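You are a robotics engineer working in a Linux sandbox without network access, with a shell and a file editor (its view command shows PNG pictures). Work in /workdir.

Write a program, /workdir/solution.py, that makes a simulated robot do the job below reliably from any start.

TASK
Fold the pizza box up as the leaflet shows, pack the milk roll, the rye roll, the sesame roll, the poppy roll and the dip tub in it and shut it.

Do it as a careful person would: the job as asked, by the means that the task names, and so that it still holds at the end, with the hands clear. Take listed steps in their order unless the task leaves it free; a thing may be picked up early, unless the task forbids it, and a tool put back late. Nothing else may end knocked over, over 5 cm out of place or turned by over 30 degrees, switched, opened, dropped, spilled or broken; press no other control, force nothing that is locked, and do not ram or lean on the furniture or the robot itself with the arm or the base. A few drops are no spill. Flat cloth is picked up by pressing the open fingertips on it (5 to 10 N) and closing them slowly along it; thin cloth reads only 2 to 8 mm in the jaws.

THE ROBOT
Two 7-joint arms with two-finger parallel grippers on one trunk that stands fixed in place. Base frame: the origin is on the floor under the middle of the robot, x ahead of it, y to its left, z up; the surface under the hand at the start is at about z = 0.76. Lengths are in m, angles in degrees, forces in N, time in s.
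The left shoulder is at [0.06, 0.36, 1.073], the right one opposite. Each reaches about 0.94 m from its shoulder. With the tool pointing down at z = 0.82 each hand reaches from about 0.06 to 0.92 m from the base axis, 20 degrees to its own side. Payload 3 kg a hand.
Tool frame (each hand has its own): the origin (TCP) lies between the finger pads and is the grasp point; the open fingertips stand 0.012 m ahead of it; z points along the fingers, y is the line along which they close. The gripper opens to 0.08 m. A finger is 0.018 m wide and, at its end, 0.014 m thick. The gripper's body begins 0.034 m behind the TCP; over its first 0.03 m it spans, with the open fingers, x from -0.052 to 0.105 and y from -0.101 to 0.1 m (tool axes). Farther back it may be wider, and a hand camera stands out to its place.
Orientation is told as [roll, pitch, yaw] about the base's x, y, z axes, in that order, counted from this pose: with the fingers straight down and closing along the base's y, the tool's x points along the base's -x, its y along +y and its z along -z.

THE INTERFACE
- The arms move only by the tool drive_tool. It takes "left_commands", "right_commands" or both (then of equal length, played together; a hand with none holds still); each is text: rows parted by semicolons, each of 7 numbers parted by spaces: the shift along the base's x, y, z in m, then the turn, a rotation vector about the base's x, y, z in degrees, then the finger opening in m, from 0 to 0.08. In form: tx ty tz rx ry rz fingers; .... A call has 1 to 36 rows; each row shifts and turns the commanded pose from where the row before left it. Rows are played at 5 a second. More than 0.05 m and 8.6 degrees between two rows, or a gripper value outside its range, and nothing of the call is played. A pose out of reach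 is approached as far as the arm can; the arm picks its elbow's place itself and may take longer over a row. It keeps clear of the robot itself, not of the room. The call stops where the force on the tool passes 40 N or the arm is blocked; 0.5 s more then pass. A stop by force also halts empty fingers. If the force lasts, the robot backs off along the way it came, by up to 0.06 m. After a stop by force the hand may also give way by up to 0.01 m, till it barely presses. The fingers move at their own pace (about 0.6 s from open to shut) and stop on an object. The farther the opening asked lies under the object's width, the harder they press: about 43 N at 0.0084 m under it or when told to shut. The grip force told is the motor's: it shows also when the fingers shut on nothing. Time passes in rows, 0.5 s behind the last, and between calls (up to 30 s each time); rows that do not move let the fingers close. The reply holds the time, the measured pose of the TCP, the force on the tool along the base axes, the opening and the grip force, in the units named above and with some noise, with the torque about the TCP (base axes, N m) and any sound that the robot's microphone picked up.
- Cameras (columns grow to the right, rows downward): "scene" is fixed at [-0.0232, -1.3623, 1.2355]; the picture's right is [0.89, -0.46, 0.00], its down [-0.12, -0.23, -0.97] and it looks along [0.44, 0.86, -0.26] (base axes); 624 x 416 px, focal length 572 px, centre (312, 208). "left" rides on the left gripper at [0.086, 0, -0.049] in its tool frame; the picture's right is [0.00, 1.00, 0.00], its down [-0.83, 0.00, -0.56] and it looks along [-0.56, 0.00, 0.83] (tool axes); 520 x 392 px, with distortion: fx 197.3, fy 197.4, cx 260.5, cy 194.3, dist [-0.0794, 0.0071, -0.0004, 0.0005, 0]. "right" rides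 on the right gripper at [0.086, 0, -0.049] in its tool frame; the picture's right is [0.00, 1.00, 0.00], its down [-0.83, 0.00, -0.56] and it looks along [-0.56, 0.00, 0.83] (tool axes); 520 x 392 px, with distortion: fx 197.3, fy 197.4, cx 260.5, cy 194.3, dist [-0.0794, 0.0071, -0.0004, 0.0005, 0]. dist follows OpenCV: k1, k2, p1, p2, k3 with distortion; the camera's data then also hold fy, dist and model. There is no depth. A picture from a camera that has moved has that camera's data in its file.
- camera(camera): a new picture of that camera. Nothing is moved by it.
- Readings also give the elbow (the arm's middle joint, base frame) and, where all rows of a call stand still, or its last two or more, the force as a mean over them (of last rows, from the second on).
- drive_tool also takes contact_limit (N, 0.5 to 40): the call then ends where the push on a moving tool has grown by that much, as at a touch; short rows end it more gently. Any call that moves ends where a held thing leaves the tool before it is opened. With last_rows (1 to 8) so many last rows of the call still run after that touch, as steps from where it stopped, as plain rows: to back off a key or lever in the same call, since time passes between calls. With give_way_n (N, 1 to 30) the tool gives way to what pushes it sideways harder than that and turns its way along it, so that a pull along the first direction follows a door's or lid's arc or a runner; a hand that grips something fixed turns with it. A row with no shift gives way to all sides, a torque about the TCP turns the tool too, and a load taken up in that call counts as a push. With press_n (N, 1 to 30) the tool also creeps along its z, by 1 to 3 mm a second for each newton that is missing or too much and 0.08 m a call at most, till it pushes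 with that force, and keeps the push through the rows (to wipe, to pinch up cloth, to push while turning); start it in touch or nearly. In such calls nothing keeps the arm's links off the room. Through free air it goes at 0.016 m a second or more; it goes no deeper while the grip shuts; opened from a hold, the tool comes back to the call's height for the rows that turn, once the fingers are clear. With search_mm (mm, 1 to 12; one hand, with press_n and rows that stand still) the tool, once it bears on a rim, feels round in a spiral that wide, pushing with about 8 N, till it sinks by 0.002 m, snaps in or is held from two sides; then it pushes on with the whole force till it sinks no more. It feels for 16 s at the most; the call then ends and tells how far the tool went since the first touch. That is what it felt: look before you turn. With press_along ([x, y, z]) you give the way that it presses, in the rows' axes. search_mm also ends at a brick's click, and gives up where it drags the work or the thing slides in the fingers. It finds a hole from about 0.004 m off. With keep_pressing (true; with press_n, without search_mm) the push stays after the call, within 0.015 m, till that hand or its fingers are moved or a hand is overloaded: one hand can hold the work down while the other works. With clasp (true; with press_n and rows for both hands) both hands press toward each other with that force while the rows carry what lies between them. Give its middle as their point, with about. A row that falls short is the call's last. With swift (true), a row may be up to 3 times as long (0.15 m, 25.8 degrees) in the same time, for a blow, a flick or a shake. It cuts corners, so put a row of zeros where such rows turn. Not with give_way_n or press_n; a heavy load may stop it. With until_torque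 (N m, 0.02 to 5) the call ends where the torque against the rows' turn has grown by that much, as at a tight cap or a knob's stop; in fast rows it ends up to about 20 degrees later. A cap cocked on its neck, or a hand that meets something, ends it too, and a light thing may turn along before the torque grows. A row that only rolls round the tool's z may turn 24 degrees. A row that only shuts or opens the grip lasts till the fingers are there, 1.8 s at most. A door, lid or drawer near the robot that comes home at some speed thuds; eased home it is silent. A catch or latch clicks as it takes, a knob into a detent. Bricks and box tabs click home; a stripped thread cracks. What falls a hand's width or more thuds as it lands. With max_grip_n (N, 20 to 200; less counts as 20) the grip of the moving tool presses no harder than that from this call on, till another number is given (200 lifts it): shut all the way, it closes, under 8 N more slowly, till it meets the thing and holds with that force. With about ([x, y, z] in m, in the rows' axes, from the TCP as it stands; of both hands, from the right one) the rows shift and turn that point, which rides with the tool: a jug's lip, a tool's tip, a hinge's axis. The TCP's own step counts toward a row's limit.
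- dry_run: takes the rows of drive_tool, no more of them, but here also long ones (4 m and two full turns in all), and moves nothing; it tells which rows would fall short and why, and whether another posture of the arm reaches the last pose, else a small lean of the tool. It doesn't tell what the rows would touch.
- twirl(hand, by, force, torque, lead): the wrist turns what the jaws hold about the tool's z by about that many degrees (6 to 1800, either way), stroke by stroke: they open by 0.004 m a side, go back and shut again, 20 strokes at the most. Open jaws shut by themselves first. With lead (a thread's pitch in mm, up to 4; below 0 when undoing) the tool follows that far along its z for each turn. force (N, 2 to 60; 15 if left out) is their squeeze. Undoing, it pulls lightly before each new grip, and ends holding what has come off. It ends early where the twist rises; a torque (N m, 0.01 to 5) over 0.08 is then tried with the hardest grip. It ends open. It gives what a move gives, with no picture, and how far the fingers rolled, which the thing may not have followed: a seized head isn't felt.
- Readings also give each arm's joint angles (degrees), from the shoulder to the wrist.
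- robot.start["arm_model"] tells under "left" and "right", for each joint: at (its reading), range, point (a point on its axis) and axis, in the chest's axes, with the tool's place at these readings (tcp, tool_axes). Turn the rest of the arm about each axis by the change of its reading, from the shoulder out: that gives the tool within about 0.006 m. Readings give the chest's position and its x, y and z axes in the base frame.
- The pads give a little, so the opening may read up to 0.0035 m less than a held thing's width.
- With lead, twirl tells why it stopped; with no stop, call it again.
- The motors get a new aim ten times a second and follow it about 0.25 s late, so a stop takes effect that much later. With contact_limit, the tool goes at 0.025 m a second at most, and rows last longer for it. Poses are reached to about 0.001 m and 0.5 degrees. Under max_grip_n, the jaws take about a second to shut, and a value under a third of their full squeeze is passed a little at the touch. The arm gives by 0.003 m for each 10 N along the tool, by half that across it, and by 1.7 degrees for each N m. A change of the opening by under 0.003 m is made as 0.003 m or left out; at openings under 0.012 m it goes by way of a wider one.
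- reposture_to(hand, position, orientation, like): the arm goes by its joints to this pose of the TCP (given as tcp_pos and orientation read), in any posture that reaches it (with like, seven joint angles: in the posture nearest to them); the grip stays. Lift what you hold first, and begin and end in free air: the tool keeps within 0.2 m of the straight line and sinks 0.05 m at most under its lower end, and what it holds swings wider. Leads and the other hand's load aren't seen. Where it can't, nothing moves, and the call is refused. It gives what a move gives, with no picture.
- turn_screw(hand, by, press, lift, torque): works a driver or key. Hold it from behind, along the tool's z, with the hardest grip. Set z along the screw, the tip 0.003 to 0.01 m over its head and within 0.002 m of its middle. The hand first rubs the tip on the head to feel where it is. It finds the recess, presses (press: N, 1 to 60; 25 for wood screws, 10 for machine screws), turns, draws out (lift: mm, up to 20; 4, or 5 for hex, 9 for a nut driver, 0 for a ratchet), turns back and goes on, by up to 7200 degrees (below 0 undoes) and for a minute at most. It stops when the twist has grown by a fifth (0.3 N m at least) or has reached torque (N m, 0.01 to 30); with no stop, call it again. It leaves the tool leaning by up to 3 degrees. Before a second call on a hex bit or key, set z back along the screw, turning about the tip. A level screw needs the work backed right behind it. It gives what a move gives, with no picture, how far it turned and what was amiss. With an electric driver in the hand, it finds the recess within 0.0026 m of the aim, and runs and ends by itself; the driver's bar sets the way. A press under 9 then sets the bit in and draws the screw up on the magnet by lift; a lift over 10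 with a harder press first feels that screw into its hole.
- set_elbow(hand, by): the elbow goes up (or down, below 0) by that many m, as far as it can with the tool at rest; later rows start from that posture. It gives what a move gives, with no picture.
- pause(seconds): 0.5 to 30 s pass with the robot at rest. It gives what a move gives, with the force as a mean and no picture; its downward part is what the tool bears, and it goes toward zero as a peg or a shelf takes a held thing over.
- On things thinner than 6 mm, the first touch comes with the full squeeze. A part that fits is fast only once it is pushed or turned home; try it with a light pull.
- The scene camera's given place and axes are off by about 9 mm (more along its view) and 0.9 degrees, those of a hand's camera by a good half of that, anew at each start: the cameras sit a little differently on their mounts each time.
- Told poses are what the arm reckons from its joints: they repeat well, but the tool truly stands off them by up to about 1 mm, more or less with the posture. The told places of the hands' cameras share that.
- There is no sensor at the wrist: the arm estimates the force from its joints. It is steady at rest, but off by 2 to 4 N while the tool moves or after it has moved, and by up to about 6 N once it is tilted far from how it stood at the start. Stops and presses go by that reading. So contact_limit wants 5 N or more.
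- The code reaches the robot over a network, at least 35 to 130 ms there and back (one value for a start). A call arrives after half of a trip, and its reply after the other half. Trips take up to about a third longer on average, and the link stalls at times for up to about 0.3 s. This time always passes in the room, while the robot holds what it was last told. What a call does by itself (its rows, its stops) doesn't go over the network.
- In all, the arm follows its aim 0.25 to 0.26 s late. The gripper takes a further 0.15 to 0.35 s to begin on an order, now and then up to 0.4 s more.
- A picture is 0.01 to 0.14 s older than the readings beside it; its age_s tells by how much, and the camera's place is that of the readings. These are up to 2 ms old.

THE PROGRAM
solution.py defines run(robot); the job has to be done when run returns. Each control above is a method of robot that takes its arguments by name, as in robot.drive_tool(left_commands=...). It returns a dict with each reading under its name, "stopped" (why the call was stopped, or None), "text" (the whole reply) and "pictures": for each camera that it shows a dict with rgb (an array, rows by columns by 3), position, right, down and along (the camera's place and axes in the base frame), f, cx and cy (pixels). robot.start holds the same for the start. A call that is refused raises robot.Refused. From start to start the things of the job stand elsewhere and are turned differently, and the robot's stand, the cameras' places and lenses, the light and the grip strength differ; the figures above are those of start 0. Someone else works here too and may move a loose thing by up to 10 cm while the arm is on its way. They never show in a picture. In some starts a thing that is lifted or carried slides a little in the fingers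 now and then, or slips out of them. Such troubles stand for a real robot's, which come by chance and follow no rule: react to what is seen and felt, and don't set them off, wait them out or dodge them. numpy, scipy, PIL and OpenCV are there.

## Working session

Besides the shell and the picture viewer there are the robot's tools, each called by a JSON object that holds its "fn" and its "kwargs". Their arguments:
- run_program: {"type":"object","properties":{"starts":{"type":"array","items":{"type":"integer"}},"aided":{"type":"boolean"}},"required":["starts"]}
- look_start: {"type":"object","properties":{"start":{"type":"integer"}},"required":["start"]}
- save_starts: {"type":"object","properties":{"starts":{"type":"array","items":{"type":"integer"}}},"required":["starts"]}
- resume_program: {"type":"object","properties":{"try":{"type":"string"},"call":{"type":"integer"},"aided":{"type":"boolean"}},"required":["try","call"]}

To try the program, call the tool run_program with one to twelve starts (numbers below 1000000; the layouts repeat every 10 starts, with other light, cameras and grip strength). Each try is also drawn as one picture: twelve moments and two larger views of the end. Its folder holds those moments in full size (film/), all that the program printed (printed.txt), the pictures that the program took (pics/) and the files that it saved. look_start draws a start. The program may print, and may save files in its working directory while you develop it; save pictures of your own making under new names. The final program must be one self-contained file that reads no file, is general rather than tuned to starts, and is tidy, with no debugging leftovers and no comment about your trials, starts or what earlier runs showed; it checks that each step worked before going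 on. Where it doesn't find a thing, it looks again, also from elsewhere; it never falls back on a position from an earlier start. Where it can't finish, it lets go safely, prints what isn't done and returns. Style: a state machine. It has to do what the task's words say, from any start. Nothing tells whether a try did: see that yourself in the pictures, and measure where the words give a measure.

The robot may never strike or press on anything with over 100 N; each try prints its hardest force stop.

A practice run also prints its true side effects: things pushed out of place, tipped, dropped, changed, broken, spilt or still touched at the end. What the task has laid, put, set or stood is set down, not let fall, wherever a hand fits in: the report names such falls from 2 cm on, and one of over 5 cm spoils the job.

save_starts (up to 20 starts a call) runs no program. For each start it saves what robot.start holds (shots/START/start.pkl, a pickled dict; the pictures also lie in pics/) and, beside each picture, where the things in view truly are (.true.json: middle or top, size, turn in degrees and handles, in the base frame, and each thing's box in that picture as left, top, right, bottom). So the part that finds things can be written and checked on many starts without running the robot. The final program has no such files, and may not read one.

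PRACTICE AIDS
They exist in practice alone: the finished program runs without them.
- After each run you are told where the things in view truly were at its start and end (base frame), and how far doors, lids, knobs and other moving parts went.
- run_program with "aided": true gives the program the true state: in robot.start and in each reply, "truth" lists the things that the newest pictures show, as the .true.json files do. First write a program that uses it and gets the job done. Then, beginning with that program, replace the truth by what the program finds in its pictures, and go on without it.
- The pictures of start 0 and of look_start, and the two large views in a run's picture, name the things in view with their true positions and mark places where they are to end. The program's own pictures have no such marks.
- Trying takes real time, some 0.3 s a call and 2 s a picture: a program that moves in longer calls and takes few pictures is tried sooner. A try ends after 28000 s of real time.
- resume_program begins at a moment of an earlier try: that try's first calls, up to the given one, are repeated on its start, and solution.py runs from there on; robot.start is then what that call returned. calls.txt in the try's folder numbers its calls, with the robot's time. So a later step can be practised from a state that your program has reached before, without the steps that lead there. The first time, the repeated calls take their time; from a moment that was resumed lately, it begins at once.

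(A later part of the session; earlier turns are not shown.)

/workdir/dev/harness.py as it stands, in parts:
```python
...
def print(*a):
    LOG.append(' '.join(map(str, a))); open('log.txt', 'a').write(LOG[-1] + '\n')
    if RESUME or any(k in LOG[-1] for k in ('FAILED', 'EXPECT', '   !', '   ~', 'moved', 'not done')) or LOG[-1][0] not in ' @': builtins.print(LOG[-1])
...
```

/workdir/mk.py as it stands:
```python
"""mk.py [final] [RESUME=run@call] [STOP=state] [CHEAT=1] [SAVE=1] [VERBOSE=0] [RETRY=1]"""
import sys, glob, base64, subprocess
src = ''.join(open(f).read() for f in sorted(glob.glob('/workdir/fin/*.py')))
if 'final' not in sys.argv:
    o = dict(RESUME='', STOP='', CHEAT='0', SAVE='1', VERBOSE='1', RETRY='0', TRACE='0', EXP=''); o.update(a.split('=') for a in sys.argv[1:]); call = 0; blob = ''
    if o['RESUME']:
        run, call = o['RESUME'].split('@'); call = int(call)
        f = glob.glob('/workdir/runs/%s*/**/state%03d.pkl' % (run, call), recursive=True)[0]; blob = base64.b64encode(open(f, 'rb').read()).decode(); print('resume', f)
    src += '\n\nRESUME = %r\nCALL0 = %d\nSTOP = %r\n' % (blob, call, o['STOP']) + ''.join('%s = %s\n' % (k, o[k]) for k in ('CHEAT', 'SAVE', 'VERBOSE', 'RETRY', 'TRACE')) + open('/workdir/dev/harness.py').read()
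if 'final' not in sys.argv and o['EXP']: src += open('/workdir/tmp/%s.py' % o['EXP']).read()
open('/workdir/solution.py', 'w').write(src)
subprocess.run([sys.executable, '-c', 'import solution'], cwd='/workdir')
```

```bash
cd /workdir && grep -H "feel" runs/0[7-9]*/log.txt | python -c "
import sys,re
n=0;bad=[]
for l in sys.stdin:
    f,l=l.split(':',1)
    p=re.findall(r'([\d.]+)/([\d.]+)',l)
    if not p: continue
    a=float(l.split()[1]); n+=1
    ws=[float(w) for w,_ in p]
    if min(ws)<a-2.2: bad.append(f[5:-8]+l.rstrip())
print(n,len(bad)); print('\n'.join(bad[-30:]))"
```

```text
463 3
075_start19   feel 48.9 50.0/0.0 41.0/6.4 49.2/0.5 49.2/0.8 49.2/0.5 49.2/0.3 = 0.53
082_start25   feel 47.3 42.9/7.9 47.0/1.2 47.0/0.2 47.0/1.0 47.0/1.2 47.0/1.0 = 0.85
099_start1056   feel 50.5 51.3/1.9 43.7/6.9 50.6/1.1 50.5/1.3 50.5/1.0 50.5/0.7 = 1.03
```

```bash
cd /workdir && python mk.py final && cp solution.py tmp/solution_v1.py && wc solution.py && grep -n "truth\|open(\|pickle\|print(\|start [0-9]\|run [0-9]\|TODO\|debug" solution.py; python -m pyflakes solution.py 2>&1 | head; awk 'length>135' solution.py | wc -l; sed -n '/^class View/,/^# -.* moving/p' solution.py | head -400
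```

```text
 1545  9104 77097 solution.py
797:                print(f'{name}: {trouble}')
812:            print(f'letting go: {trouble}')
815:        print('Not done:', ', '.join(undone + ['shutting the box']))
python3.13: No module named pyflakes
0
class View:
    """A hand camera's picture, with the table's colour as white. `mount` corrects the camera's told place."""

    def __init__(self, hand, picture, spheres, mount, table_edge):
        self.hand, self.picture, self.mount, self.table_edge = hand, picture, mount, table_edge
        self.told = np.array([picture['right'], picture['down'], picture['along']], float)
        self.rgb = picture['rgb'].astype(np.float32) + 4
        self.spheres = spheres[np.linalg.norm(spheres[:, :3] - picture['position'], axis=1) > spheres[:, 3] + 0.01]
        top = self.rgb[:len(self.rgb) * 2 // 3].reshape(-1, 3)
        self.rgb /= np.median(top[top[:, 2] >= np.percentile(top[:, 2], 88)], 0)

    def eye(self, mount=None):
        mount = self.mount if mount is None else mount
        return self.picture['position'] + mount[:3] @ self.told, Rotation.from_rotvec(mount[3:]).as_matrix().T @ self.told

    def project(self, points, mount=None):
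        place, axes = self.eye(mount)
        seen, lens = (points - place) @ axes.T, self.picture
        x, y = (seen[..., i] / np.maximum(seen[..., 2], 1e-3) for i in (0, 1))
        k1, k2, p1, p2, k3 = lens.get('dist', (0, 0, 0, 0, 0))
        r2 = np.minimum(x * x + y * y, 4.0)
        gain = 1 + r2 * (k1 + r2 * (k2 + r2 * k3))
        x, y = (x * gain + 2 * p1 * x * y + p2 * (r2 + 2 * x * x) * (r2 < 4),
                y * gain + 2 * p2 * x * y + p1 * (r2 + 2 * y * y) * (r2 < 4))
        return np.stack([lens['f'] * x + lens['cx'], lens.get('fy', lens['f']) * y + lens['cy']], -1)

    def shows(self, points, margin=6):
        """Whether the points lie in the picture and are not hidden by the robot."""
        place, axes = self.eye()
        pixels, (rows, columns) = self.project(points), self.rgb.shape[:2]
        inside = (pixels > margin).all(-1) & (pixels < vec(columns, rows) - margin).all(-1)
        rays, centres = unit(points - place), self.spheres[:, :3] - place
        along = rays @ centres.T
        hidden = (along > 0) & ((centres ** 2).sum(1) - along ** 2 < self.spheres[:, 3] ** 2)
        return inside & (rays @ axes[2] > 0.4) & ~hidden.any(-1)

    def has_table_behind(self, points):
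        """Only there can card be told from what lies behind it: the floor has nearly its colour."""
        place = self.eye()[0]
        behind = place + (points - place) * (place[2] - TABLE_Z) / np.maximum(place[2] - points[:, 2:], 1e-3)
        return (behind[:, 0] > self.table_edge + 0.008) & (np.linalg.norm(behind - points, axis=1) < 0.4)

    @staticmethod
    def sample(image, pixels):
        flat = pixels.reshape(-1, pixels.shape[-2], 2).astype(np.float32)
        values = cv2.remap(image, flat[..., 0], flat[..., 1], cv2.INTER_LINEAR, borderMode=cv2.BORDER_REPLICATE)
        return values.reshape(pixels.shape[:-1] + image.shape[2:])


def silhouette(view, frame, angles):
    """The edge samples that outline the box in a view: their numbers, places and outward directions (box frame)."""
    panels, eye = fold(angles), frame.local(view.eye()[0])
    points = edge_points(panels)
    flat = np.vstack([np.outer(rows[:, 2], panels[name].u) + np.outer(rows[:, 3], panels[name].v)
                      for name, rows in EDGES.items()])
    normals = np.array([panels[name].n for name in EDGES])[EDGE_OWNERS]
    out = unit(np.cross(points - eye, np.cross(flat, normals)))
    out *= np.where((out * flat).sum(1) < 0, -1, 1)[:, None]
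    lips = out * (CARD / 2 * np.abs((out * normals).sum(1)))[:, None]
    free = view.shows(frame.world(points)) & view.has_table_behind(frame.world(points))
    for step in (0.0008, 0.005):
        for panel in panels.values():
            free &= ~panel.crosses(eye, points + lips + step * out)
    return np.flatnonzero(free), lips[free], out[free], points[free]


def find_edges(view, frame, angles, reach):
    """Where card meets table near the box's outline: sample numbers, lips, pixels, normals, and which were found."""
    numbers, lips, out, points = silhouette(view, frame, angles)
    if not len(numbers):
        return numbers, lips, np.zeros((0, 2)), np.zeros((0, 2)), np.zeros(0, bool)
    along = np.cross(out, unit(points - frame.local(view.eye()[0])))
    pixels = view.project(frame.world(points + lips))
    tangents = unit(view.project(frame.world(points + lips + 0.001 * along)) - pixels)
    normals = tangents[:, ::-1] * (1, -1)
    normals *= np.sign(((view.project(frame.world(points + lips + 0.001 * out)) - pixels) * normals).sum(1))[:, None]
    steps = np.arange(-reach - 3, reach + 3.1, 0.5)
    line = pixels[:, None] + steps[:, None] * normals[:, None]
    rgb = np.mean([view.sample(view.rgb, line + side * tangents[:, None]) for side in (-1.2, 0, 1.2)], 0)
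    card = rgb[..., 0] - rgb[..., 2]
    inner = sum(card[:, i:i - 12] for i in range(4)) / 4
    outer = sum(card[:, i:len(steps) - 12 + i] for i in range(9, 13)) / 4
    drop = np.where((outer < 0.55 * inner) & (tints(rgb)[:, 2:-10, 0] > 0.3), inner - outer, 0)
    best, each = np.argmax(drop * (1 - 0.3 * np.abs(steps[6:-6]) / reach), 1), np.arange(len(numbers))
    high, low = inner[each, best], outer[each, best]
    window = card[each[:, None], best[:, None] + np.arange(13)]
    share = np.clip((window - low[:, None]) / np.maximum(high - low, 0.01)[:, None], 0, 1)
    offset = steps[best] + 0.5 * (share.sum(1) - 0.5)
    return numbers, lips, pixels + offset[:, None] * normals, normals, drop[each, best] > 0.08


def fit_box(views, frame, angles, creases=(), calibrate=()):
    """Fits the box's place and these creases (and the cameras' mounts) to the outline in the views."""
    mounts = {view.hand: view.mount for view in views if view.hand in calibrate}
    prior = np.concatenate([[frame.x, frame.y, frame.angle], [angles.get(name, 0.0) for name in creases], *mounts.values()])
    spread = np.concatenate([[0.02, 0.02, 8], [15] * len(creases), *[MOUNT_SPREAD] * len(mounts)])

    def unpack(z):
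        values = prior + spread * z
        return (Frame(*values[:3]), {**angles, **dict(zip(creases, values[3:]))},
                dict(zip(mounts, values[3 + len(creases):].reshape(-1, 6))))

    def misfit(z):
        place, bends, trial = unpack(z)
        points = edge_points(fold(bends))
        errors = [((view.project(place.world(points[numbers] + lips), trial.get(view.hand)) - pixels) * normals).sum(1)[found]
                  for view, (numbers, lips, pixels, normals, found) in zip(views, edges)]
        return np.concatenate([*errors, z])

    z = np.zeros(len(prior))
    for reach in (16, 9, 5, 3) if calibrate else (9, 5, 3):
        edges = [find_edges(view, *unpack(z)[:2], reach) for view in views]
        z = least_squares(misfit, z, loss='cauchy', f_scale=reach / 5, max_nfev=20).x
        for hand, mount in unpack(z)[2].items():
            mounts[hand][:] = mount
    return unpack(z)[:2]


def agreement(views, frame, angles, names=EDGES):
    """How many outline samples of these panels the views confirm, and how many they could."""
    wanted = [i for i, name in enumerate(EDGES) if name in names]
    confirmed = total = 0
    for view in views:
        numbers, lips, pixels, _, found = find_edges(view, frame, angles, 3)
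        expected = view.project(frame.world(edge_points(fold(angles))[numbers] + lips))
        mine = np.isin(EDGE_OWNERS[numbers], wanted)
        confirmed += (mine & found & (np.linalg.norm(pixels - expected, axis=1) < 2)).sum()
        total += mine.sum()
    return confirmed, total


def agrees(views, frame, angles, share, names=EDGES):
    confirmed, total = agreement(views, frame, angles, names)
    return confirmed >= share * total - 4


def rim_contrast(views, frame, angles, name):
    """How clearly light and shade part along an ear's free edges: a folded ear has only card behind it."""
    panel, rows = fold(angles)[name], EDGES[name]
    u, v, out_u, out_v = rows[(rows[:, 0] > 0.008) & (np.abs(rows[:, 1]) > 0.012)].T
    points, ahead = frame.world(panel.at(u, v)), frame.world(panel.at(u - 0.001 * out_v, v + 0.001 * out_u))
    total = 0.0
    for view in views:
        pixels = view.project(points)
        tangents = unit(view.project(ahead) - pixels)[:, None]
        line = pixels[:, None] + np.arange(-4, 5)[:, None] * tangents[..., ::-1] * (1, -1)
        light = np.log(sum(view.sample(view.rgb, line + side * tangents)[..., 0] for side in (-1.5, 0, 1.5)))
        total += np.tanh(np.abs(light[:, 2:] - light[:, :-2]).max(1) / 0.15) @ view.shows(points)
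    return total


def measure_box(views, frame, angles, creases):
    """Fits the box, and sweeps each of these creases in case it stands far from where it should."""
    fitted, bends = fit_box(views, frame, angles, creases)
    angles = dict(angles)

    def merit(name, angle):
        confirmed, total = agreement(views, fitted, {**bends, name: angle})
        return confirmed - 0.3 * total

    for name in creases:
        best = max(np.arange(-36, 125, 4), key=lambda angle: merit(name, angle))
        if merit(name, best) > merit(name, bends[name]) + 8:
            angles[name] = best
            fitted, bends = fit_box(views, fitted, angles, creases)
    for name in set(creases) & set(EARS):
        bends[name] = max(np.arange(-40, 125, 3), key=lambda angle: rim_contrast(views, fitted, {**bends, name: angle}, name))
    return fitted, bends


def search_box(views, frame, angles, shift, swing):
    """The place within `shift` and `swing` of a frame where the box's outline parts card from table best."""
    grid = np.arange(-shift, shift + 1e-6, 0.012)
    places = np.stack(np.meshgrid(frame.x + grid, frame.y + grid, [TABLE_Z]), -1).reshape(-1, 1, 3).astype(np.float32)
    turns = frame.angle + np.arange(-swing, swing + 1e-6, 4.0)
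    scores = np.zeros((len(turns), len(places)))
    for view in views:
        bright = view.rgb[..., 0] > 0.45 * np.percentile(view.rgb[..., 0], 80)
        warm = tints(view.rgb)[..., 0] > 0.3
        colour = cv2.GaussianBlur(bright * np.where(warm, 1, -1).astype(np.float32), (0, 0), 2)
        colour[[0, -1]], colour[:, [0, -1]] = 0, 0
        if any(angles.values()):
            _, _, out, points = silhouette(view, frame, angles)
        else:
            points, out = flat_outline()
        keep = slice(0, None, max(1, len(points) // 60))
        for i, angle in enumerate(turns if len(points) else ()):
            inner, outer = (view.sample(colour, view.project(places + (points + step * out)[keep] @ turn((0, 0, 1), angle).T))
                            for step in (-0.012, 0.012))
            scores[i] += np.minimum(inner, -outer).clip(0).sum(1)
    i, k = np.unravel_index(scores.argmax(), scores.shape)
    return Frame(float(places[k, 0, 0]), float(places[k, 0, 1]), wrap(turns[i]))


def flat_outline():
    panels = fold({})
    points = edge_points(panels)
    out = np.vstack([np.outer(rows[:, 2], panels[name].u) + np.outer(rows[:, 3], panels[name].v) for name, rows in EDGES.items()])
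    free = ~np.any([panel.covers(points + 0.012 * out) for panel in panels.values()], 0)
    return points[free], out[free]


def find_table_edge(views, box):
    """The x of the table's near edge: the step from dark floor to bright top."""
    xs, found = np.arange(0.2, box.x, 0.001), []
    for view in views:
        for y in box.y + np.arange(-0.35, 0.2, 0.02):
            points = np.column_stack([xs, np.full((len(xs), 2), (y, TABLE_Z))])
            blue, shown = view.sample(view.rgb, view.project(points))[:, 2], view.shows(points)
            rise = (blue[12:] - blue[:-12]) * (blue[12:] > 2.2 * blue[:-12]) * shown[12:] * shown[:-12]
            i = rise.argmax()
            if rise[i] > 0.35:
                found.append(xs[i + np.argmax(blue[i:] > blue[i] + rise[i] / 2)])
    if len(found) < 10 or np.median(np.abs(found - np.median(found))) > 0.005:
        raise Failed("the table's edge is not seen")
    return float(np.median(found))


TUB = 'dip tub'
ROLLS = {'milk roll': (0.66, 0.17, -0.1), 'rye roll': (0.95, 0.4, -0.7),
         'sesame roll': (1.04, 0.36, -0.28), 'poppy roll': (0.96, 0.27, -0.23)}
GOODS = (*ROLLS, TUB)
BOARD, PIXEL, ROLL_WARMTH = 0.008, 0.002, 0.6


class Good(Frame):
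    """Where a roll or the tub lies, and the height of what it lies on."""

    def __init__(self, x, y, angle, floor):
        super().__init__(x, y, angle)
        self.floor = floor


def circle(radius, height=0.0, count=36):
    turns = np.arange(count) * 360 / count
    return np.column_stack([radius * cos(turns), radius * sin(turns), np.full(count, height)])


def cushion():
    """Points on a roll: a flattened ball, squarish from above."""
    round_, up = np.meshgrid(np.arange(0, 360, 6), np.arange(-80, 81, 10))
    wide, tall = ((np.abs(cos(angle)) ** power + np.abs(sin(angle)) ** power) ** (-1 / power)
                  for angle, power in ((round_, 3.3), (up, 2.7)))
    radius = 0.0253 * wide * tall * cos(up)
    return np.stack([radius * cos(round_), radius * sin(round_), 0.012 + 0.0138 * tall * sin(up)], -1).reshape(-1, 3)


class Sorter:
    """Finds the goods in a view. A roll is warmer than all that lies round it; the tub has a white label in a red rim."""

    def __init__(self, view):
        self.view, self.eye = view, view.eye()[0]
        self.tint = cv2.GaussianBlur(tints(view.rgb), (0, 0), 0.8)
        self.warm = cv2.medianBlur(self.tint[..., 0] + 0.25 * self.tint[..., 2], 5)
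        self.pale = -self.tint[..., 1]

    def colour(self, points):
        return np.median(self.view.sample(self.tint, self.view.project(points)[None])[0], 0)

    @staticmethod
    def contrast(inner, outer, scale, axis=-1):
        """How far the level drops outward all round, from -1 to 1. A rise to another roll does not count against it."""
        drops = np.tanh((inner - outer) / scale)
        return np.where(outer > ROLL_WARMTH, np.maximum(drops, 0), drops).mean(axis)

    def fit(self, is_tub, good):
        """The place near a guess where the outline of a roll or of the tub's label follows an edge best, and how well."""
        view, eye = self.view, self.eye
        level, surface = (self.pale, circle(0.0212, 0.0256, 60)) if is_tub else (self.warm, cushion())
        ray = good.world((0, 0, good.floor + 0.015)) - eye
        pixel, across = np.linalg.norm(ray) / view.picture['f'], unit(np.cross(ray, (1, 0, 0)))
        out = circle(1, count=48)[:, :2] @ np.array([across, np.cross(unit(ray), across)])
        for step, swings in ((0.0018, np.arange(0, 90, 15)), (0.0005, np.arange(-12, 13, 4))):
            grid, gap, fits = step * np.arange(-4, 5), max(step, 1.4 * pixel), []
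            shifts = np.stack(np.meshgrid(grid, grid, [0]), -1).reshape(-1, 1, 3)
            for angle in good.angle + swings:
                points = Frame(good.x, good.y, angle).world(surface + (0, 0, good.floor))
                rim = points[((points - eye) @ out.T / ((points - eye) @ ray)[:, None]).argmax(0)]
                inner, outer = (view.sample(level, view.project(rim + shifts + side * gap * out)) for side in (-1, 1))
                shown = view.shows(rim, 2)
                scores = self.contrast(inner * shown, outer * shown, 0.25)
                i = scores.argmax()
                fits.append((scores[i], self.contrast(inner[i] * shown, outer[i] * shown, 0.06),
                             Good(*(good.origin + shifts[i, 0])[:2], angle, good.floor)))
            _, quality, good = max(fits, key=lambda fit: fit[0])
        return good, quality

    def find(self, is_tub, low, high, box):
        """The rolls, or the tubs, between two corners, each with its colour."""
        view = self.view
        axes = (np.arange(a - 0.036, b + 0.036, PIXEL) for a, b in zip(low, high))
        points = np.stack(np.meshgrid(*axes, TABLE_Z + 0.024), -1)[:, :, 0]
        plan = view.sample(self.pale if is_tub else self.warm, view.project(points))
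        inner, outer = (0.012, 0.024) if is_tub else (0.018, 0.036)
        merit = self.contrast(np.percentile(around(plan, inner), 25, 0), around(plan, outer), 0.1, 0)
        merit *= around(view.shows(points, 2).astype(np.float32), 0.024).mean(0) > 0.8
        merit *= (points[..., :2] >= low).all(-1) & (points[..., :2] <= high).all(-1) & (unit(self.eye - points)[..., 2] > 0.55)
        merit = cv2.GaussianBlur(merit, (0, 0), 0.7) + 0.01 * cv2.distanceTransform(np.uint8(merit > 0.75), cv2.DIST_L2, 3)
        while merit.max() > 0.75:
            point = points.reshape(-1, 3)[merit.argmax()]
            merit[np.linalg.norm(points - point, axis=-1) < 0.036] = 0
            in_box = box is not None and (np.abs(box.local(point)[:2]) < (HALF_X, HALF_Y)).all()
            floor = CARD if in_box else BOARD if self.colour(point + circle(0.036, -0.008))[0] > 0.3 else 0.0
            good, quality = self.fit(is_tub, Good(*point[:2], 0, floor))
            if quality > 0.6:
                yield good, self.colour(good.world(np.vstack([circle(r, floor + 0.022) for r in (0.006, 0.012, 0.017)])))

    def goods(self, low, high, box, known):
        """The goods between two corners by name. Rolls are told apart by their colour and by where they were last seen."""
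        rolls = list(self.find(False, low, high, box))
        costs = np.zeros((len(ROLLS), len(rolls)))
        for i, (name, colour) in enumerate(ROLLS.items()):
            for k, (roll, seen) in enumerate(rolls):
                misfit = np.linalg.norm((seen - colour) / (0.1, 0.04, 0.2))
                stayed = name in known and np.linalg.norm(known[name].origin - roll.origin) < 0.02
                escaped = name in known and known[name].floor == CARD != roll.floor
                costs[i, k] = 0 if escaped else min(0, misfit - 4 - 3 * stayed)
        found = {GOODS[i]: rolls[k][0] for i, k in zip(*linear_sum_assignment(costs)) if costs[i, k] < 0}
        found.update([(TUB, tub) for tub, seen in self.find(True, low, high, box) if seen[0] < 0.4][:1])
        return found


def around(plan, radius):
    """For each pixel of a plan, its values on a circle round it."""
    shifts = (np.float32([[1, 0, x], [0, 1, y]]) for x, y, _ in circle(radius / PIXEL, count=18))
    return np.array([cv2.warpAffine(plan, shift, plan.shape[1::-1]) for shift in shifts])


# ---------------------------------------------------------------- moving
```

{"fn": "run_program", "kwargs": {"starts": [2000,2001,2002,2003,2004,2005,2006,2007,2008,2009,2011,2014], "aided": false}}

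```text
start 2000: the program ran to its end; ended at 823 s after 430 calls; force stops 0; side effects: none; picture: runs/100_start2000/film.png
truly, at the start (base frame, m): pizza box middle [0.604, -0.255, 0.761], turned -178.0 degrees; milk roll middle [0.475, 0.112, 0.782], turned -80.0 degrees; pizza box inside top [0.604, -0.256, 0.763], turned -178.0 degrees; rye roll middle [0.489, 0.03, 0.781], turned -55.0 degrees; sesame roll middle [0.56, 0.127, 0.781], turned -30.0 degrees; poppy roll middle [0.574, 0.044, 0.781], turned -5.0 degrees; dip tub middle [0.669, 0.04, 0.773], turned -88.0 degrees; pizza box leaflet middle [0.829, 0.158, 0.893], turned -79.0 degrees; pizza box right side middle [0.486, -0.258, 0.761], turned to 0.0 degrees (shut 90.0, open 0.0); pizza box right front ear middle [0.482, -0.136, 0.761], turned to -0.0 degrees (shut 90.0, open 0.0); pizza box front wall middle [0.6, -0.131, 0.761], turned to -0.0 degrees (shut 90.0, open 0.0); pizza box right back ear middle [0.49, -0.381, 0.761], turned to 0.0 degrees (shut 90.0, open 0.0); pizza box wall top middle [0.599, -0.101, 0.761], turned to -0.0 degrees (shut 90.0, open 0.0); bread board middle [0.525, 0.078, 0.764], turned -80.0 degrees; pizza box back wall middle [0.608, -0.378, 0.761], turned to -0.0 degrees (shut 90.0, open 0.0); pizza box inner wall middle [0.598, -0.072, 0.761], turned to -0.0 degrees (shut 90.0, open 0.0)
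truly, at the end (base frame, m): pizza box wall top middle [0.515, -0.059, 0.815], turned to 87.0 degrees (shut 90.0, open 0.0); pizza box lid middle [0.515, -0.16, 0.814], turned to 92.7 degrees (shut 90.0, open 0.0); pizza box lid flap middle [0.515, -0.068, 0.791], turned to 87.1 degrees (shut 90.0, open 0.0); pizza box inner wall middle [0.515, -0.063, 0.789], turned to 92.2 degrees (shut 90.0, open 0.0); pizza box front wall middle [0.515, -0.056, 0.788], turned to 89.5 degrees (shut 90.0, open 0.0); pizza box right lid wing middle [0.431, -0.156, 0.793], turned to 98.5 degrees (shut 90.0, open 0.0); pizza box left lid wing middle [0.599, -0.156, 0.793], turned to 98.3 degrees (shut 90.0, open 0.0); pizza box right side middle [0.423, -0.153, 0.788], turned to 90.2 degrees (shut 90.0, open 0.0); pizza box left side middle [0.606, -0.153, 0.788], turned to 90.0 degrees (shut 90.0, open 0.0); pizza box back wall middle [0.515, -0.25, 0.788], turned to 87.7 degrees (shut 90.0, open 0.0); bread board middle [0.525, 0.078, 0.764], turned -80.0 degrees; pizza box leaflet middle [0.829, 0.158, 0.893], turned -79.0 degrees
truly, parts that move: pizza box right side turns from 90 (shut) to 0 (open) degrees: 0 at the start, 0 to 155.4 on the way, 90.2 at the end; pizza box right front ear turns from 90 (shut) to 0 (open) degrees: -0 at the start, -52.7 to 162.2 on the way, 89.6 at the end; pizza box front wall turns from 90 (shut) to 0 (open) degrees: -0 at the start, -0.4 to 90.5 on the way, 89.5 at the end; pizza box right back ear turns from 90 (shut) to 0 (open) degrees: 0 at the start, -60.2 to 162.5 on the way, 89.5 at the end; pizza box wall top turns from 90 (shut) to 0 (open) degrees: -0 at the start, -0 to 97.7 on the way, 87 at the end; pizza box back wall turns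 from 90 (shut) to 0 (open) degrees: -0 at the start, -0.2 to 90.5 on the way, 87.7 at the end; pizza box inner wall turns from 90 (shut) to 0 (open) degrees: -0 at the start, -0 to 109 on the way, 92.2 at the end; pizza box left side turns from 90 (shut) to 0 (open) degrees: 0 at the start, -0.1 to 156.6 on the way, 90 at the end

start 2001: the program ran to its end; ended at 787 s after 440 calls; force stops 0; side effects: none; picture: runs/100_start2001/film.png
truly, at the start (base frame, m): pizza box middle [0.627, -0.154, 0.761], turned 165.0 degrees; milk roll middle [0.487, 0.222, 0.782], turned -90.0 degrees; pizza box inside top [0.626, -0.155, 0.763], turned 165.0 degrees; rye roll middle [0.487, 0.138, 0.781], turned -65.0 degrees; sesame roll middle [0.573, 0.222, 0.781], turned -40.0 degrees; poppy roll middle [0.573, 0.138, 0.781], turned -15.0 degrees; dip tub middle [0.671, 0.109, 0.773], turned -81.0 degrees; pizza box right back ear middle [0.482, -0.243, 0.761], turned to 0.0 degrees (shut 90.0, open 0.0); pizza box right side middle [0.513, -0.124, 0.761], turned to 0.0 degrees (shut 90.0, open 0.0); pizza box back wall middle [0.596, -0.273, 0.761], turned to -0.0 degrees (shut 90.0, open 0.0); pizza box right lid wing middle [0.461, -0.363, 0.761], turned to 0.0 degrees (shut 90.0, open 0.0); bread board middle [0.53, 0.18, 0.764], turned -90.0 degrees; pizza box lid middle [0.566, -0.387, 0.761], turned to 0.0 degrees (shut 90.0, open 0.0); pizza box right front ear middle [0.543, -0.005, 0.761], turned to -0.0 degrees (shut 90.0, open 0.0); pizza box left back ear middle [0.71, -0.302, 0.761], turned to 0.0 degrees (shut 90.0, open 0.0); pizza box front wall middle [0.658, -0.034, 0.761], turned to -0.0 degrees (shut 90.0, open 0.0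)
truly, at the end (base frame, m): pizza box wall top middle [0.524, -0.011, 0.815], turned to 88.0 degrees (shut 90.0, open 0.0); pizza box lid middle [0.522, -0.111, 0.813], turned to 93.1 degrees (shut 90.0, open 0.0); pizza box lid flap middle [0.524, -0.019, 0.79], turned to 86.6 degrees (shut 90.0, open 0.0); pizza box inner wall middle [0.524, -0.015, 0.789], turned to 91.2 degrees (shut 90.0, open 0.0); pizza box front wall middle [0.524, -0.007, 0.788], turned to 89.5 degrees (shut 90.0, open 0.0); pizza box right lid wing middle [0.436, -0.106, 0.792], turned to 92.0 degrees (shut 90.0, open 0.0); pizza box right side middle [0.431, -0.102, 0.788], turned to 89.4 degrees (shut 90.0, open 0.0); pizza box left side middle [0.614, -0.106, 0.788], turned to 89.9 degrees (shut 90.0, open 0.0); pizza box back wall middle [0.521, -0.202, 0.788], turned to 87.7 degrees (shut 90.0, open 0.0); bread board middle [0.53, 0.18, 0.764], turned -90.0 degrees
truly, parts that move: pizza box right back ear turns from 90 (shut) to 0 (open) degrees: 0 at the start, -59 to 163.8 on the way, 89.5 at the end; pizza box right side turns from 90 (shut) to 0 (open) degrees: 0 at the start, 0 to 155.1 on the way, 89.4 at the end; pizza box back wall turns from 90 (shut) to 0 (open) degrees: -0 at the start, -0.1 to 90.5 on the way, 87.7 at the end; pizza box right lid wing turns from 90 (shut) to 0 (open) degrees: 0 at the start, -0.2 to 172 on the way, 92 at the end; pizza box lid turns from 90 (shut) to 0 (open) degrees: 0 at the start, -2.8 to 93.1 on the way, 93.1 at the end; pizza box right front ear turns from 90 (shut) to 0 (open) degrees: -0 at the start, -52.7 to 163.1 on the way, 89.6 at the end; pizza box left back ear turns from 90 (shut) to 0 (open) degrees: 0 at the start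, -55.1 to 162 on the way, 89.5 at the end; pizza box front wall turns from 90 (shut) to 0 (open) degrees: -0 at the start, -0.3 to 90.5 on the way, 89.5 at the end

start 2002: the program ran to its end; ended at 820 s after 434 calls; force stops 0; side effects: none; picture: runs/100_start2002/film.png
truly, at the start (base frame, m): pizza box middle [0.549, -0.22, 0.761], turned -157.0 degrees; milk roll middle [0.437, 0.172, 0.782], turned -90.0 degrees; pizza box inside top [0.55, -0.221, 0.763], turned -157.0 degrees; rye roll middle [0.437, 0.088, 0.781], turned -65.0 degrees; sesame roll middle [0.523, 0.172, 0.781], turned -40.0 degrees; poppy roll middle [0.523, 0.088, 0.781], turned -15.0 degrees; dip tub middle [0.62, 0.086, 0.773], turned -82.0 degrees; pizza box leaflet middle [0.78, 0.21, 0.893], turned -75.0 degrees; pizza box right side middle [0.441, -0.266, 0.761], turned to 0.0 degrees (shut 90.0, open 0.0); pizza box back wall middle [0.598, -0.333, 0.761], turned to -0.0 degrees (shut 90.0, open 0.0); pizza box front wall middle [0.501, -0.107, 0.761], turned to -0.0 degrees (shut 90.0, open 0.0); pizza box left side middle [0.658, -0.173, 0.761], turned to 0.0 degrees (shut 90.0, open 0.0); pizza box right back ear middle [0.489, -0.379, 0.761], turned to 0.0 degrees (shut 90.0, open 0.0); pizza box right front ear middle [0.392, -0.154, 0.761], turned to -0.0 degrees (shut 90.0, open 0.0); pizza box wall top middle [0.489, -0.079, 0.761], turned to -0.0 degrees (shut 90.0, open 0.0); pizza box inner wall middle [0.477, -0.052, 0.761], turned to -0.0 degrees (shut 90.0, open 0.0)
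truly, at the end (base frame, m): pizza box wall top middle [0.507, -0.012, 0.815], turned to 88.2 degrees (shut 90.0, open 0.0); pizza box lid middle [0.507, -0.113, 0.814], turned to 92.9 degrees (shut 90.0, open 0.0); pizza box lid flap middle [0.507, -0.02, 0.791], turned to 86.9 degrees (shut 90.0, open 0.0); pizza box inner wall middle [0.507, -0.016, 0.789], turned to 91.0 degrees (shut 90.0, open 0.0); pizza box front wall middle [0.507, -0.009, 0.788], turned to 89.5 degrees (shut 90.0, open 0.0); pizza box right side middle [0.415, -0.106, 0.788], turned to 89.6 degrees (shut 90.0, open 0.0); pizza box left side middle [0.598, -0.105, 0.788], turned to 90.1 degrees (shut 90.0, open 0.0); pizza box back wall middle [0.507, -0.203, 0.788], turned to 87.7 degrees (shut 90.0, open 0.0); bread board middle [0.48, 0.13, 0.764], turned -90.0 degrees; pizza box leaflet middle [0.78, 0.21, 0.893], turned -75.0 degrees
truly, parts that move: pizza box right side turns from 90 (shut) to 0 (open) degrees: 0 at the start, 0 to 155.5 on the way, 89.6 at the end; pizza box back wall turns from 90 (shut) to 0 (open) degrees: -0 at the start, -0.1 to 90.5 on the way, 87.7 at the end; pizza box front wall turns from 90 (shut) to 0 (open) degrees: -0 at the start, -0.5 to 90.5 on the way, 89.5 at the end; pizza box left side turns from 90 (shut) to 0 (open) degrees: 0 at the start, -0.1 to 156.6 on the way, 90.1 at the end; pizza box right back ear turns from 90 (shut) to 0 (open) degrees: 0 at the start, -60.3 to 162.5 on the way, 89.5 at the end; pizza box right front ear turns from 90 (shut) to 0 (open) degrees: -0 at the start, -53.4 to 163.1 on the way, 89.6 at the end; pizza box wall top turns from 90 (shut) to 0 (open) degrees: -0 at the start, -0 to 97.8 on the way, 88.2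 at the end; pizza box inner wall turns from 90 (shut) to 0 (open) degrees: -0 at the start, -0 to 109.3 on the way, 91 at the end

start 2003: the program ran to its end; ended at 787 s after 419 calls; force stops 0; side effects: none; picture: runs/100_start2003/film.png
truly, at the start (base frame, m): pizza box middle [0.608, -0.288, 0.761], turned -171.0 degrees; milk roll middle [0.47, 0.145, 0.782], turned -77.0 degrees; pizza box inside top [0.608, -0.29, 0.763], turned -171.0 degrees; rye roll middle [0.488, 0.063, 0.781], turned -52.0 degrees; sesame roll middle [0.554, 0.164, 0.781], turned -27.0 degrees; poppy roll middle [0.572, 0.082, 0.781], turned -2.0 degrees; dip tub middle [0.671, 0.062, 0.773], turned -99.0 degrees; pizza box leaflet middle [0.83, 0.16, 0.893], turned -75.0 degrees; pizza box right side middle [0.491, -0.307, 0.761], turned to 0.0 degrees (shut 90.0, open 0.0); bread board middle [0.521, 0.114, 0.764], turned -77.0 degrees; pizza box front wall middle [0.588, -0.167, 0.761], turned to -0.0 degrees (shut 90.0, open 0.0); pizza box right front ear middle [0.472, -0.186, 0.761], turned to -0.0 degrees (shut 90.0, open 0.0); pizza box back wall middle [0.628, -0.41, 0.761], turned to -0.0 degrees (shut 90.0, open 0.0); pizza box wall top middle [0.583, -0.137, 0.761], turned to -0.0 degrees (shut 90.0, open 0.0); pizza box right back ear middle [0.511, -0.428, 0.761], turned to 0.0 degrees (shut 90.0, open 0.0); pizza box left side middle [0.725, -0.269, 0.761], turned to 0.0 degrees (shut 90.0, open 0.0)
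truly, at the end (base frame, m): pizza box wall top middle [0.517, -0.014, 0.815], turned to 87.7 degrees (shut 90.0, open 0.0); pizza box lid middle [0.518, -0.115, 0.814], turned to 92.9 degrees (shut 90.0, open 0.0); pizza box lid flap middle [0.517, -0.023, 0.79], turned to 86.8 degrees (shut 90.0, open 0.0); pizza box inner wall middle [0.517, -0.018, 0.789], turned to 91.6 degrees (shut 90.0, open 0.0); pizza box front wall middle [0.517, -0.011, 0.788], turned to 89.5 degrees (shut 90.0, open 0.0); pizza box right lid wing middle [0.432, -0.112, 0.793], turned to 92.0 degrees (shut 90.0, open 0.0); pizza box right side middle [0.426, -0.109, 0.788], turned to 89.7 degrees (shut 90.0, open 0.0); pizza box left lid wing middle [0.605, -0.111, 0.793], turned to 90.6 degrees (shut 90.0, open 0.0); pizza box left side middle [0.609, -0.107, 0.788], turned to 90.1 degrees (shut 90.0, open 0.0); pizza box back wall middle [0.519, -0.206, 0.788], turned to 87.6 degrees (shut 90.0, open 0.0); bread board middle [0.521, 0.114, 0.764], turned -77.0 degrees; pizza box leaflet middle [0.83, 0.16, 0.893], turned -75.0 degrees
truly, parts that move: pizza box right side turns from 90 (shut) to 0 (open) degrees: 0 at the start, 0 to 155.5 on the way, 89.7 at the end; pizza box front wall turns from 90 (shut) to 0 (open) degrees: -0 at the start, -0.6 to 90.5 on the way, 89.5 at the end; pizza box right front ear turns from 90 (shut) to 0 (open) degrees: -0 at the start, -52.9 to 162.5 on the way, 89.6 at the end; pizza box back wall turns from 90 (shut) to 0 (open) degrees: -0 at the start, -0.1 to 90.5 on the way, 87.6 at the end; pizza box wall top turns from 90 (shut) to 0 (open) degrees: -0 at the start, -0 to 97.2 on the way, 87.7 at the end; pizza box right back ear turns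 from 90 (shut) to 0 (open) degrees: 0 at the start, -60.3 to 162.7 on the way, 89.5 at the end; pizza box left side turns from 90 (shut) to 0 (open) degrees: 0 at the start, -0.1 to 156.4 on the way, 90.1 at the end; pizza box inner wall turns from 90 (shut) to 0 (open) degrees: -0 at the start, -0 to 106.3 on the way, 91.6 at the end

start 2004: the program ran to its end; ended at 829 s after 460 calls; force stops 1, the hardest at 40 N; side effects: none; picture: runs/100_start2004/film.png
truly, at the start (base frame, m): pizza box middle [0.563, -0.32, 0.761], turned -164.0 degrees; milk roll middle [0.487, 0.072, 0.782], turned -90.0 degrees; pizza box inside top [0.564, -0.322, 0.763], turned -164.0 degrees; rye roll middle [0.487, -0.012, 0.781], turned -65.0 degrees; sesame roll middle [0.573, 0.072, 0.781], turned -40.0 degrees; poppy roll middle [0.573, -0.012, 0.781], turned -15.0 degrees; dip tub middle [0.666, -0.011, 0.773], turned -77.0 degrees; pizza box right side middle [0.449, -0.352, 0.761], turned to 0.0 degrees (shut 90.0, open 0.0); pizza box right front ear middle [0.417, -0.234, 0.761], turned to -0.0 degrees (shut 90.0, open 0.0); pizza box front wall middle [0.53, -0.201, 0.761], turned to -0.0 degrees (shut 90.0, open 0.0); pizza box right back ear middle [0.483, -0.47, 0.761], turned to 0.0 degrees (shut 90.0, open 0.0); pizza box wall top middle [0.522, -0.172, 0.761], turned to -0.0 degrees (shut 90.0, open 0.0); pizza box inner wall middle [0.514, -0.144, 0.761], turned to 0.0 degrees (shut 90.0, open 0.0); pizza box back wall middle [0.596, -0.439, 0.761], turned to -0.0 degrees (shut 90.0, open 0.0)
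truly, at the end (base frame, m): pizza box middle [0.517, -0.193, 0.761], turned -180.0 degrees; pizza box wall top middle [0.516, -0.099, 0.815], turned to 87.5 degrees (shut 90.0, open 0.0); pizza box lid middle [0.517, -0.2, 0.814], turned to 92.8 degrees (shut 90.0, open 0.0); pizza box lid flap middle [0.516, -0.108, 0.791], turned to 87.0 degrees (shut 90.0, open 0.0); pizza box inner wall middle [0.516, -0.103, 0.789], turned to 91.7 degrees (shut 90.0, open 0.0); pizza box front wall middle [0.516, -0.096, 0.788], turned to 89.5 degrees (shut 90.0, open 0.0); pizza box right lid wing middle [0.43, -0.197, 0.793], turned to 91.4 degrees (shut 90.0, open 0.0); pizza box right side middle [0.425, -0.193, 0.788], turned to 89.9 degrees (shut 90.0, open 0.0); pizza box left side middle [0.608, -0.192, 0.788], turned to 90.2 degrees (shut 90.0, open 0.0); pizza box back wall middle [0.517, -0.291, 0.788], turned to 87.6 degrees (shut 90.0, open 0.0); bread board middle [0.53, 0.03, 0.764], turned -90.0 degrees; pizza box leaflet middle [0.83, 0.11, 0.893], turned -75.0 degrees
truly, parts that move: pizza box right side turns from 90 (shut) to 0 (open) degrees: 0 at the start, 0 to 155.3 on the way, 89.9 at the end; pizza box right front ear turns from 90 (shut) to 0 (open) degrees: -0 at the start, -52.2 to 162.5 on the way, 89.6 at the end; pizza box front wall turns from 90 (shut) to 0 (open) degrees: -0 at the start, -0.1 to 90.5 on the way, 89.5 at the end; pizza box right back ear turns from 90 (shut) to 0 (open) degrees: 0 at the start, -59.4 to 162 on the way, 89.5 at the end; pizza box wall top turns from 90 (shut) to 0 (open) degrees: -0 at the start, -0 to 97.8 on the way, 87.5 at the end; pizza box inner wall turns from 90 (shut) to 0 (open) degrees: 0 at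 the start, 0 to 110.3 on the way, 91.7 at the end; pizza box back wall turns from 90 (shut) to 0 (open) degrees: -0 at the start, -0.7 to 90.5 on the way, 87.6 at the end; pizza box left front ear turns from 90 (shut) to 0 (open) degrees: -0 at the start, -63.8 to 162.8 on the way, 89.6 at the end
back_ears: stopped in row 20 (right hand): the force on the tool passed its limit at 40 N (the readings are from after the stop)

start 2005: the program ran to its end; ended at 810 s after 433 calls; force stops 0; side effects: none; picture: runs/100_start2005/film.png
truly, at the start (base frame, m): pizza box middle [0.717, -0.247, 0.761], turned -176.0 degrees; milk roll middle [0.582, 0.175, 0.782], turned -87.0 degrees; pizza box inside top [0.717, -0.249, 0.763], turned -176.0 degrees; rye roll middle [0.587, 0.091, 0.781], turned -62.0 degrees; sesame roll middle [0.668, 0.18, 0.781], turned -37.0 degrees; poppy roll middle [0.672, 0.096, 0.781], turned -12.0 degrees; dip tub middle [0.775, 0.09, 0.773], turned -90.0 degrees; bread board middle [0.627, 0.136, 0.764], turned -87.0 degrees; pizza box right side middle [0.599, -0.256, 0.761], turned to 0.0 degrees (shut 90.0, open 0.0); pizza box right front ear middle [0.59, -0.134, 0.761], turned to -0.0 degrees (shut 90.0, open 0.0); pizza box right back ear middle [0.608, -0.378, 0.761], turned to 0.0 degrees (shut 90.0, open 0.0); pizza box inner wall middle [0.703, -0.065, 0.761], turned to -0.0 degrees (shut 90.0, open 0.0); pizza box front wall middle [0.707, -0.124, 0.761], turned to -0.0 degrees (shut 90.0, open 0.0); pizza box wall top middle [0.705, -0.094, 0.761], turned to -0.0 degrees (shut 90.0, open 0.0)
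truly, at the end (base frame, m): pizza box wall top middle [0.615, -0.012, 0.815], turned to 87.8 degrees (shut 90.0, open 0.0); pizza box lid middle [0.614, -0.113, 0.813], turned to 93.0 degrees (shut 90.0, open 0.0); pizza box lid flap middle [0.615, -0.02, 0.79], turned to 86.8 degrees (shut 90.0, open 0.0); pizza box inner wall middle [0.615, -0.016, 0.789], turned to 91.4 degrees (shut 90.0, open 0.0); pizza box front wall middle [0.615, -0.009, 0.788], turned to 89.5 degrees (shut 90.0, open 0.0); pizza box right lid wing middle [0.527, -0.108, 0.793], turned to 91.5 degrees (shut 90.0, open 0.0); pizza box right side middle [0.522, -0.104, 0.788], turned to 89.7 degrees (shut 90.0, open 0.0); pizza box left side middle [0.705, -0.107, 0.788], turned to 89.9 degrees (shut 90.0, open 0.0); pizza box back wall middle [0.612, -0.203, 0.788], turned to 87.7 degrees (shut 90.0, open 0.0); bread board middle [0.627, 0.136, 0.764], turned -87.0 degrees; pizza box leaflet middle [0.93, 0.21, 0.893], turned -75.0 degrees
truly, parts that move: pizza box right side turns from 90 (shut) to 0 (open) degrees: 0 at the start, 0 to 155.6 on the way, 89.7 at the end; pizza box right front ear turns from 90 (shut) to 0 (open) degrees: -0 at the start, -53.1 to 161.8 on the way, 89.6 at the end; pizza box right back ear turns from 90 (shut) to 0 (open) degrees: 0 at the start, -60.6 to 161.8 on the way, 89.5 at the end; pizza box inner wall turns from 90 (shut) to 0 (open) degrees: -0 at the start, -0 to 109.3 on the way, 91.4 at the end; pizza box front wall turns from 90 (shut) to 0 (open) degrees: -0 at the start, -0.1 to 90.5 on the way, 89.5 at the end; pizza box wall top turns from 90 (shut) to 0 (open) degrees: -0 at the start, -0 to 97.8 on the way, 87.8 at the end; pizza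 box back wall turns from 90 (shut) to 0 (open) degrees: -0 at the start, -0.1 to 90.5 on the way, 87.7 at the end; pizza box right lid wing turns from 90 (shut) to 0 (open) degrees: 0 at the start, 0 to 172 on the way, 91.5 at the end

start 2006: the program ran to its end; ended at 858 s after 451 calls; force stops 0; side effects: none; picture: runs/100_start2006/film.png
truly, at the start (base frame, m): pizza box middle [0.552, -0.187, 0.761], turned 150.0 degrees; milk roll middle [0.435, 0.242, 0.782], turned -88.0 degrees; pizza box inside top [0.551, -0.189, 0.763], turned 150.0 degrees; rye roll middle [0.439, 0.158, 0.781], turned -63.0 degrees; sesame roll middle [0.521, 0.246, 0.781], turned -38.0 degrees; poppy roll middle [0.525, 0.162, 0.781], turned -13.0 degrees; dip tub middle [0.625, 0.14, 0.773], turned -90.0 degrees; pizza box leaflet middle [0.78, 0.26, 0.893], turned -75.0 degrees; pizza box left side middle [0.655, -0.246, 0.761], turned to 0.0 degrees (shut 90.0, open 0.0); pizza box front wall middle [0.613, -0.08, 0.761], turned to -0.0 degrees (shut 90.0, open 0.0); pizza box left front ear middle [0.715, -0.139, 0.761], turned to -0.0 degrees (shut 90.0, open 0.0); pizza box wall top middle [0.628, -0.054, 0.761], turned to -0.0 degrees (shut 90.0, open 0.0); bread board middle [0.48, 0.202, 0.764], turned -88.0 degrees; pizza box back wall middle [0.491, -0.295, 0.761], turned to -0.0 degrees (shut 90.0, open 0.0); pizza box right side middle [0.449, -0.129, 0.761], turned to 0.0 degrees (shut 90.0, open 0.0); pizza box inner wall middle [0.642, -0.028, 0.761], turned to -0.0 degrees (shut 90.0, open 0.0)
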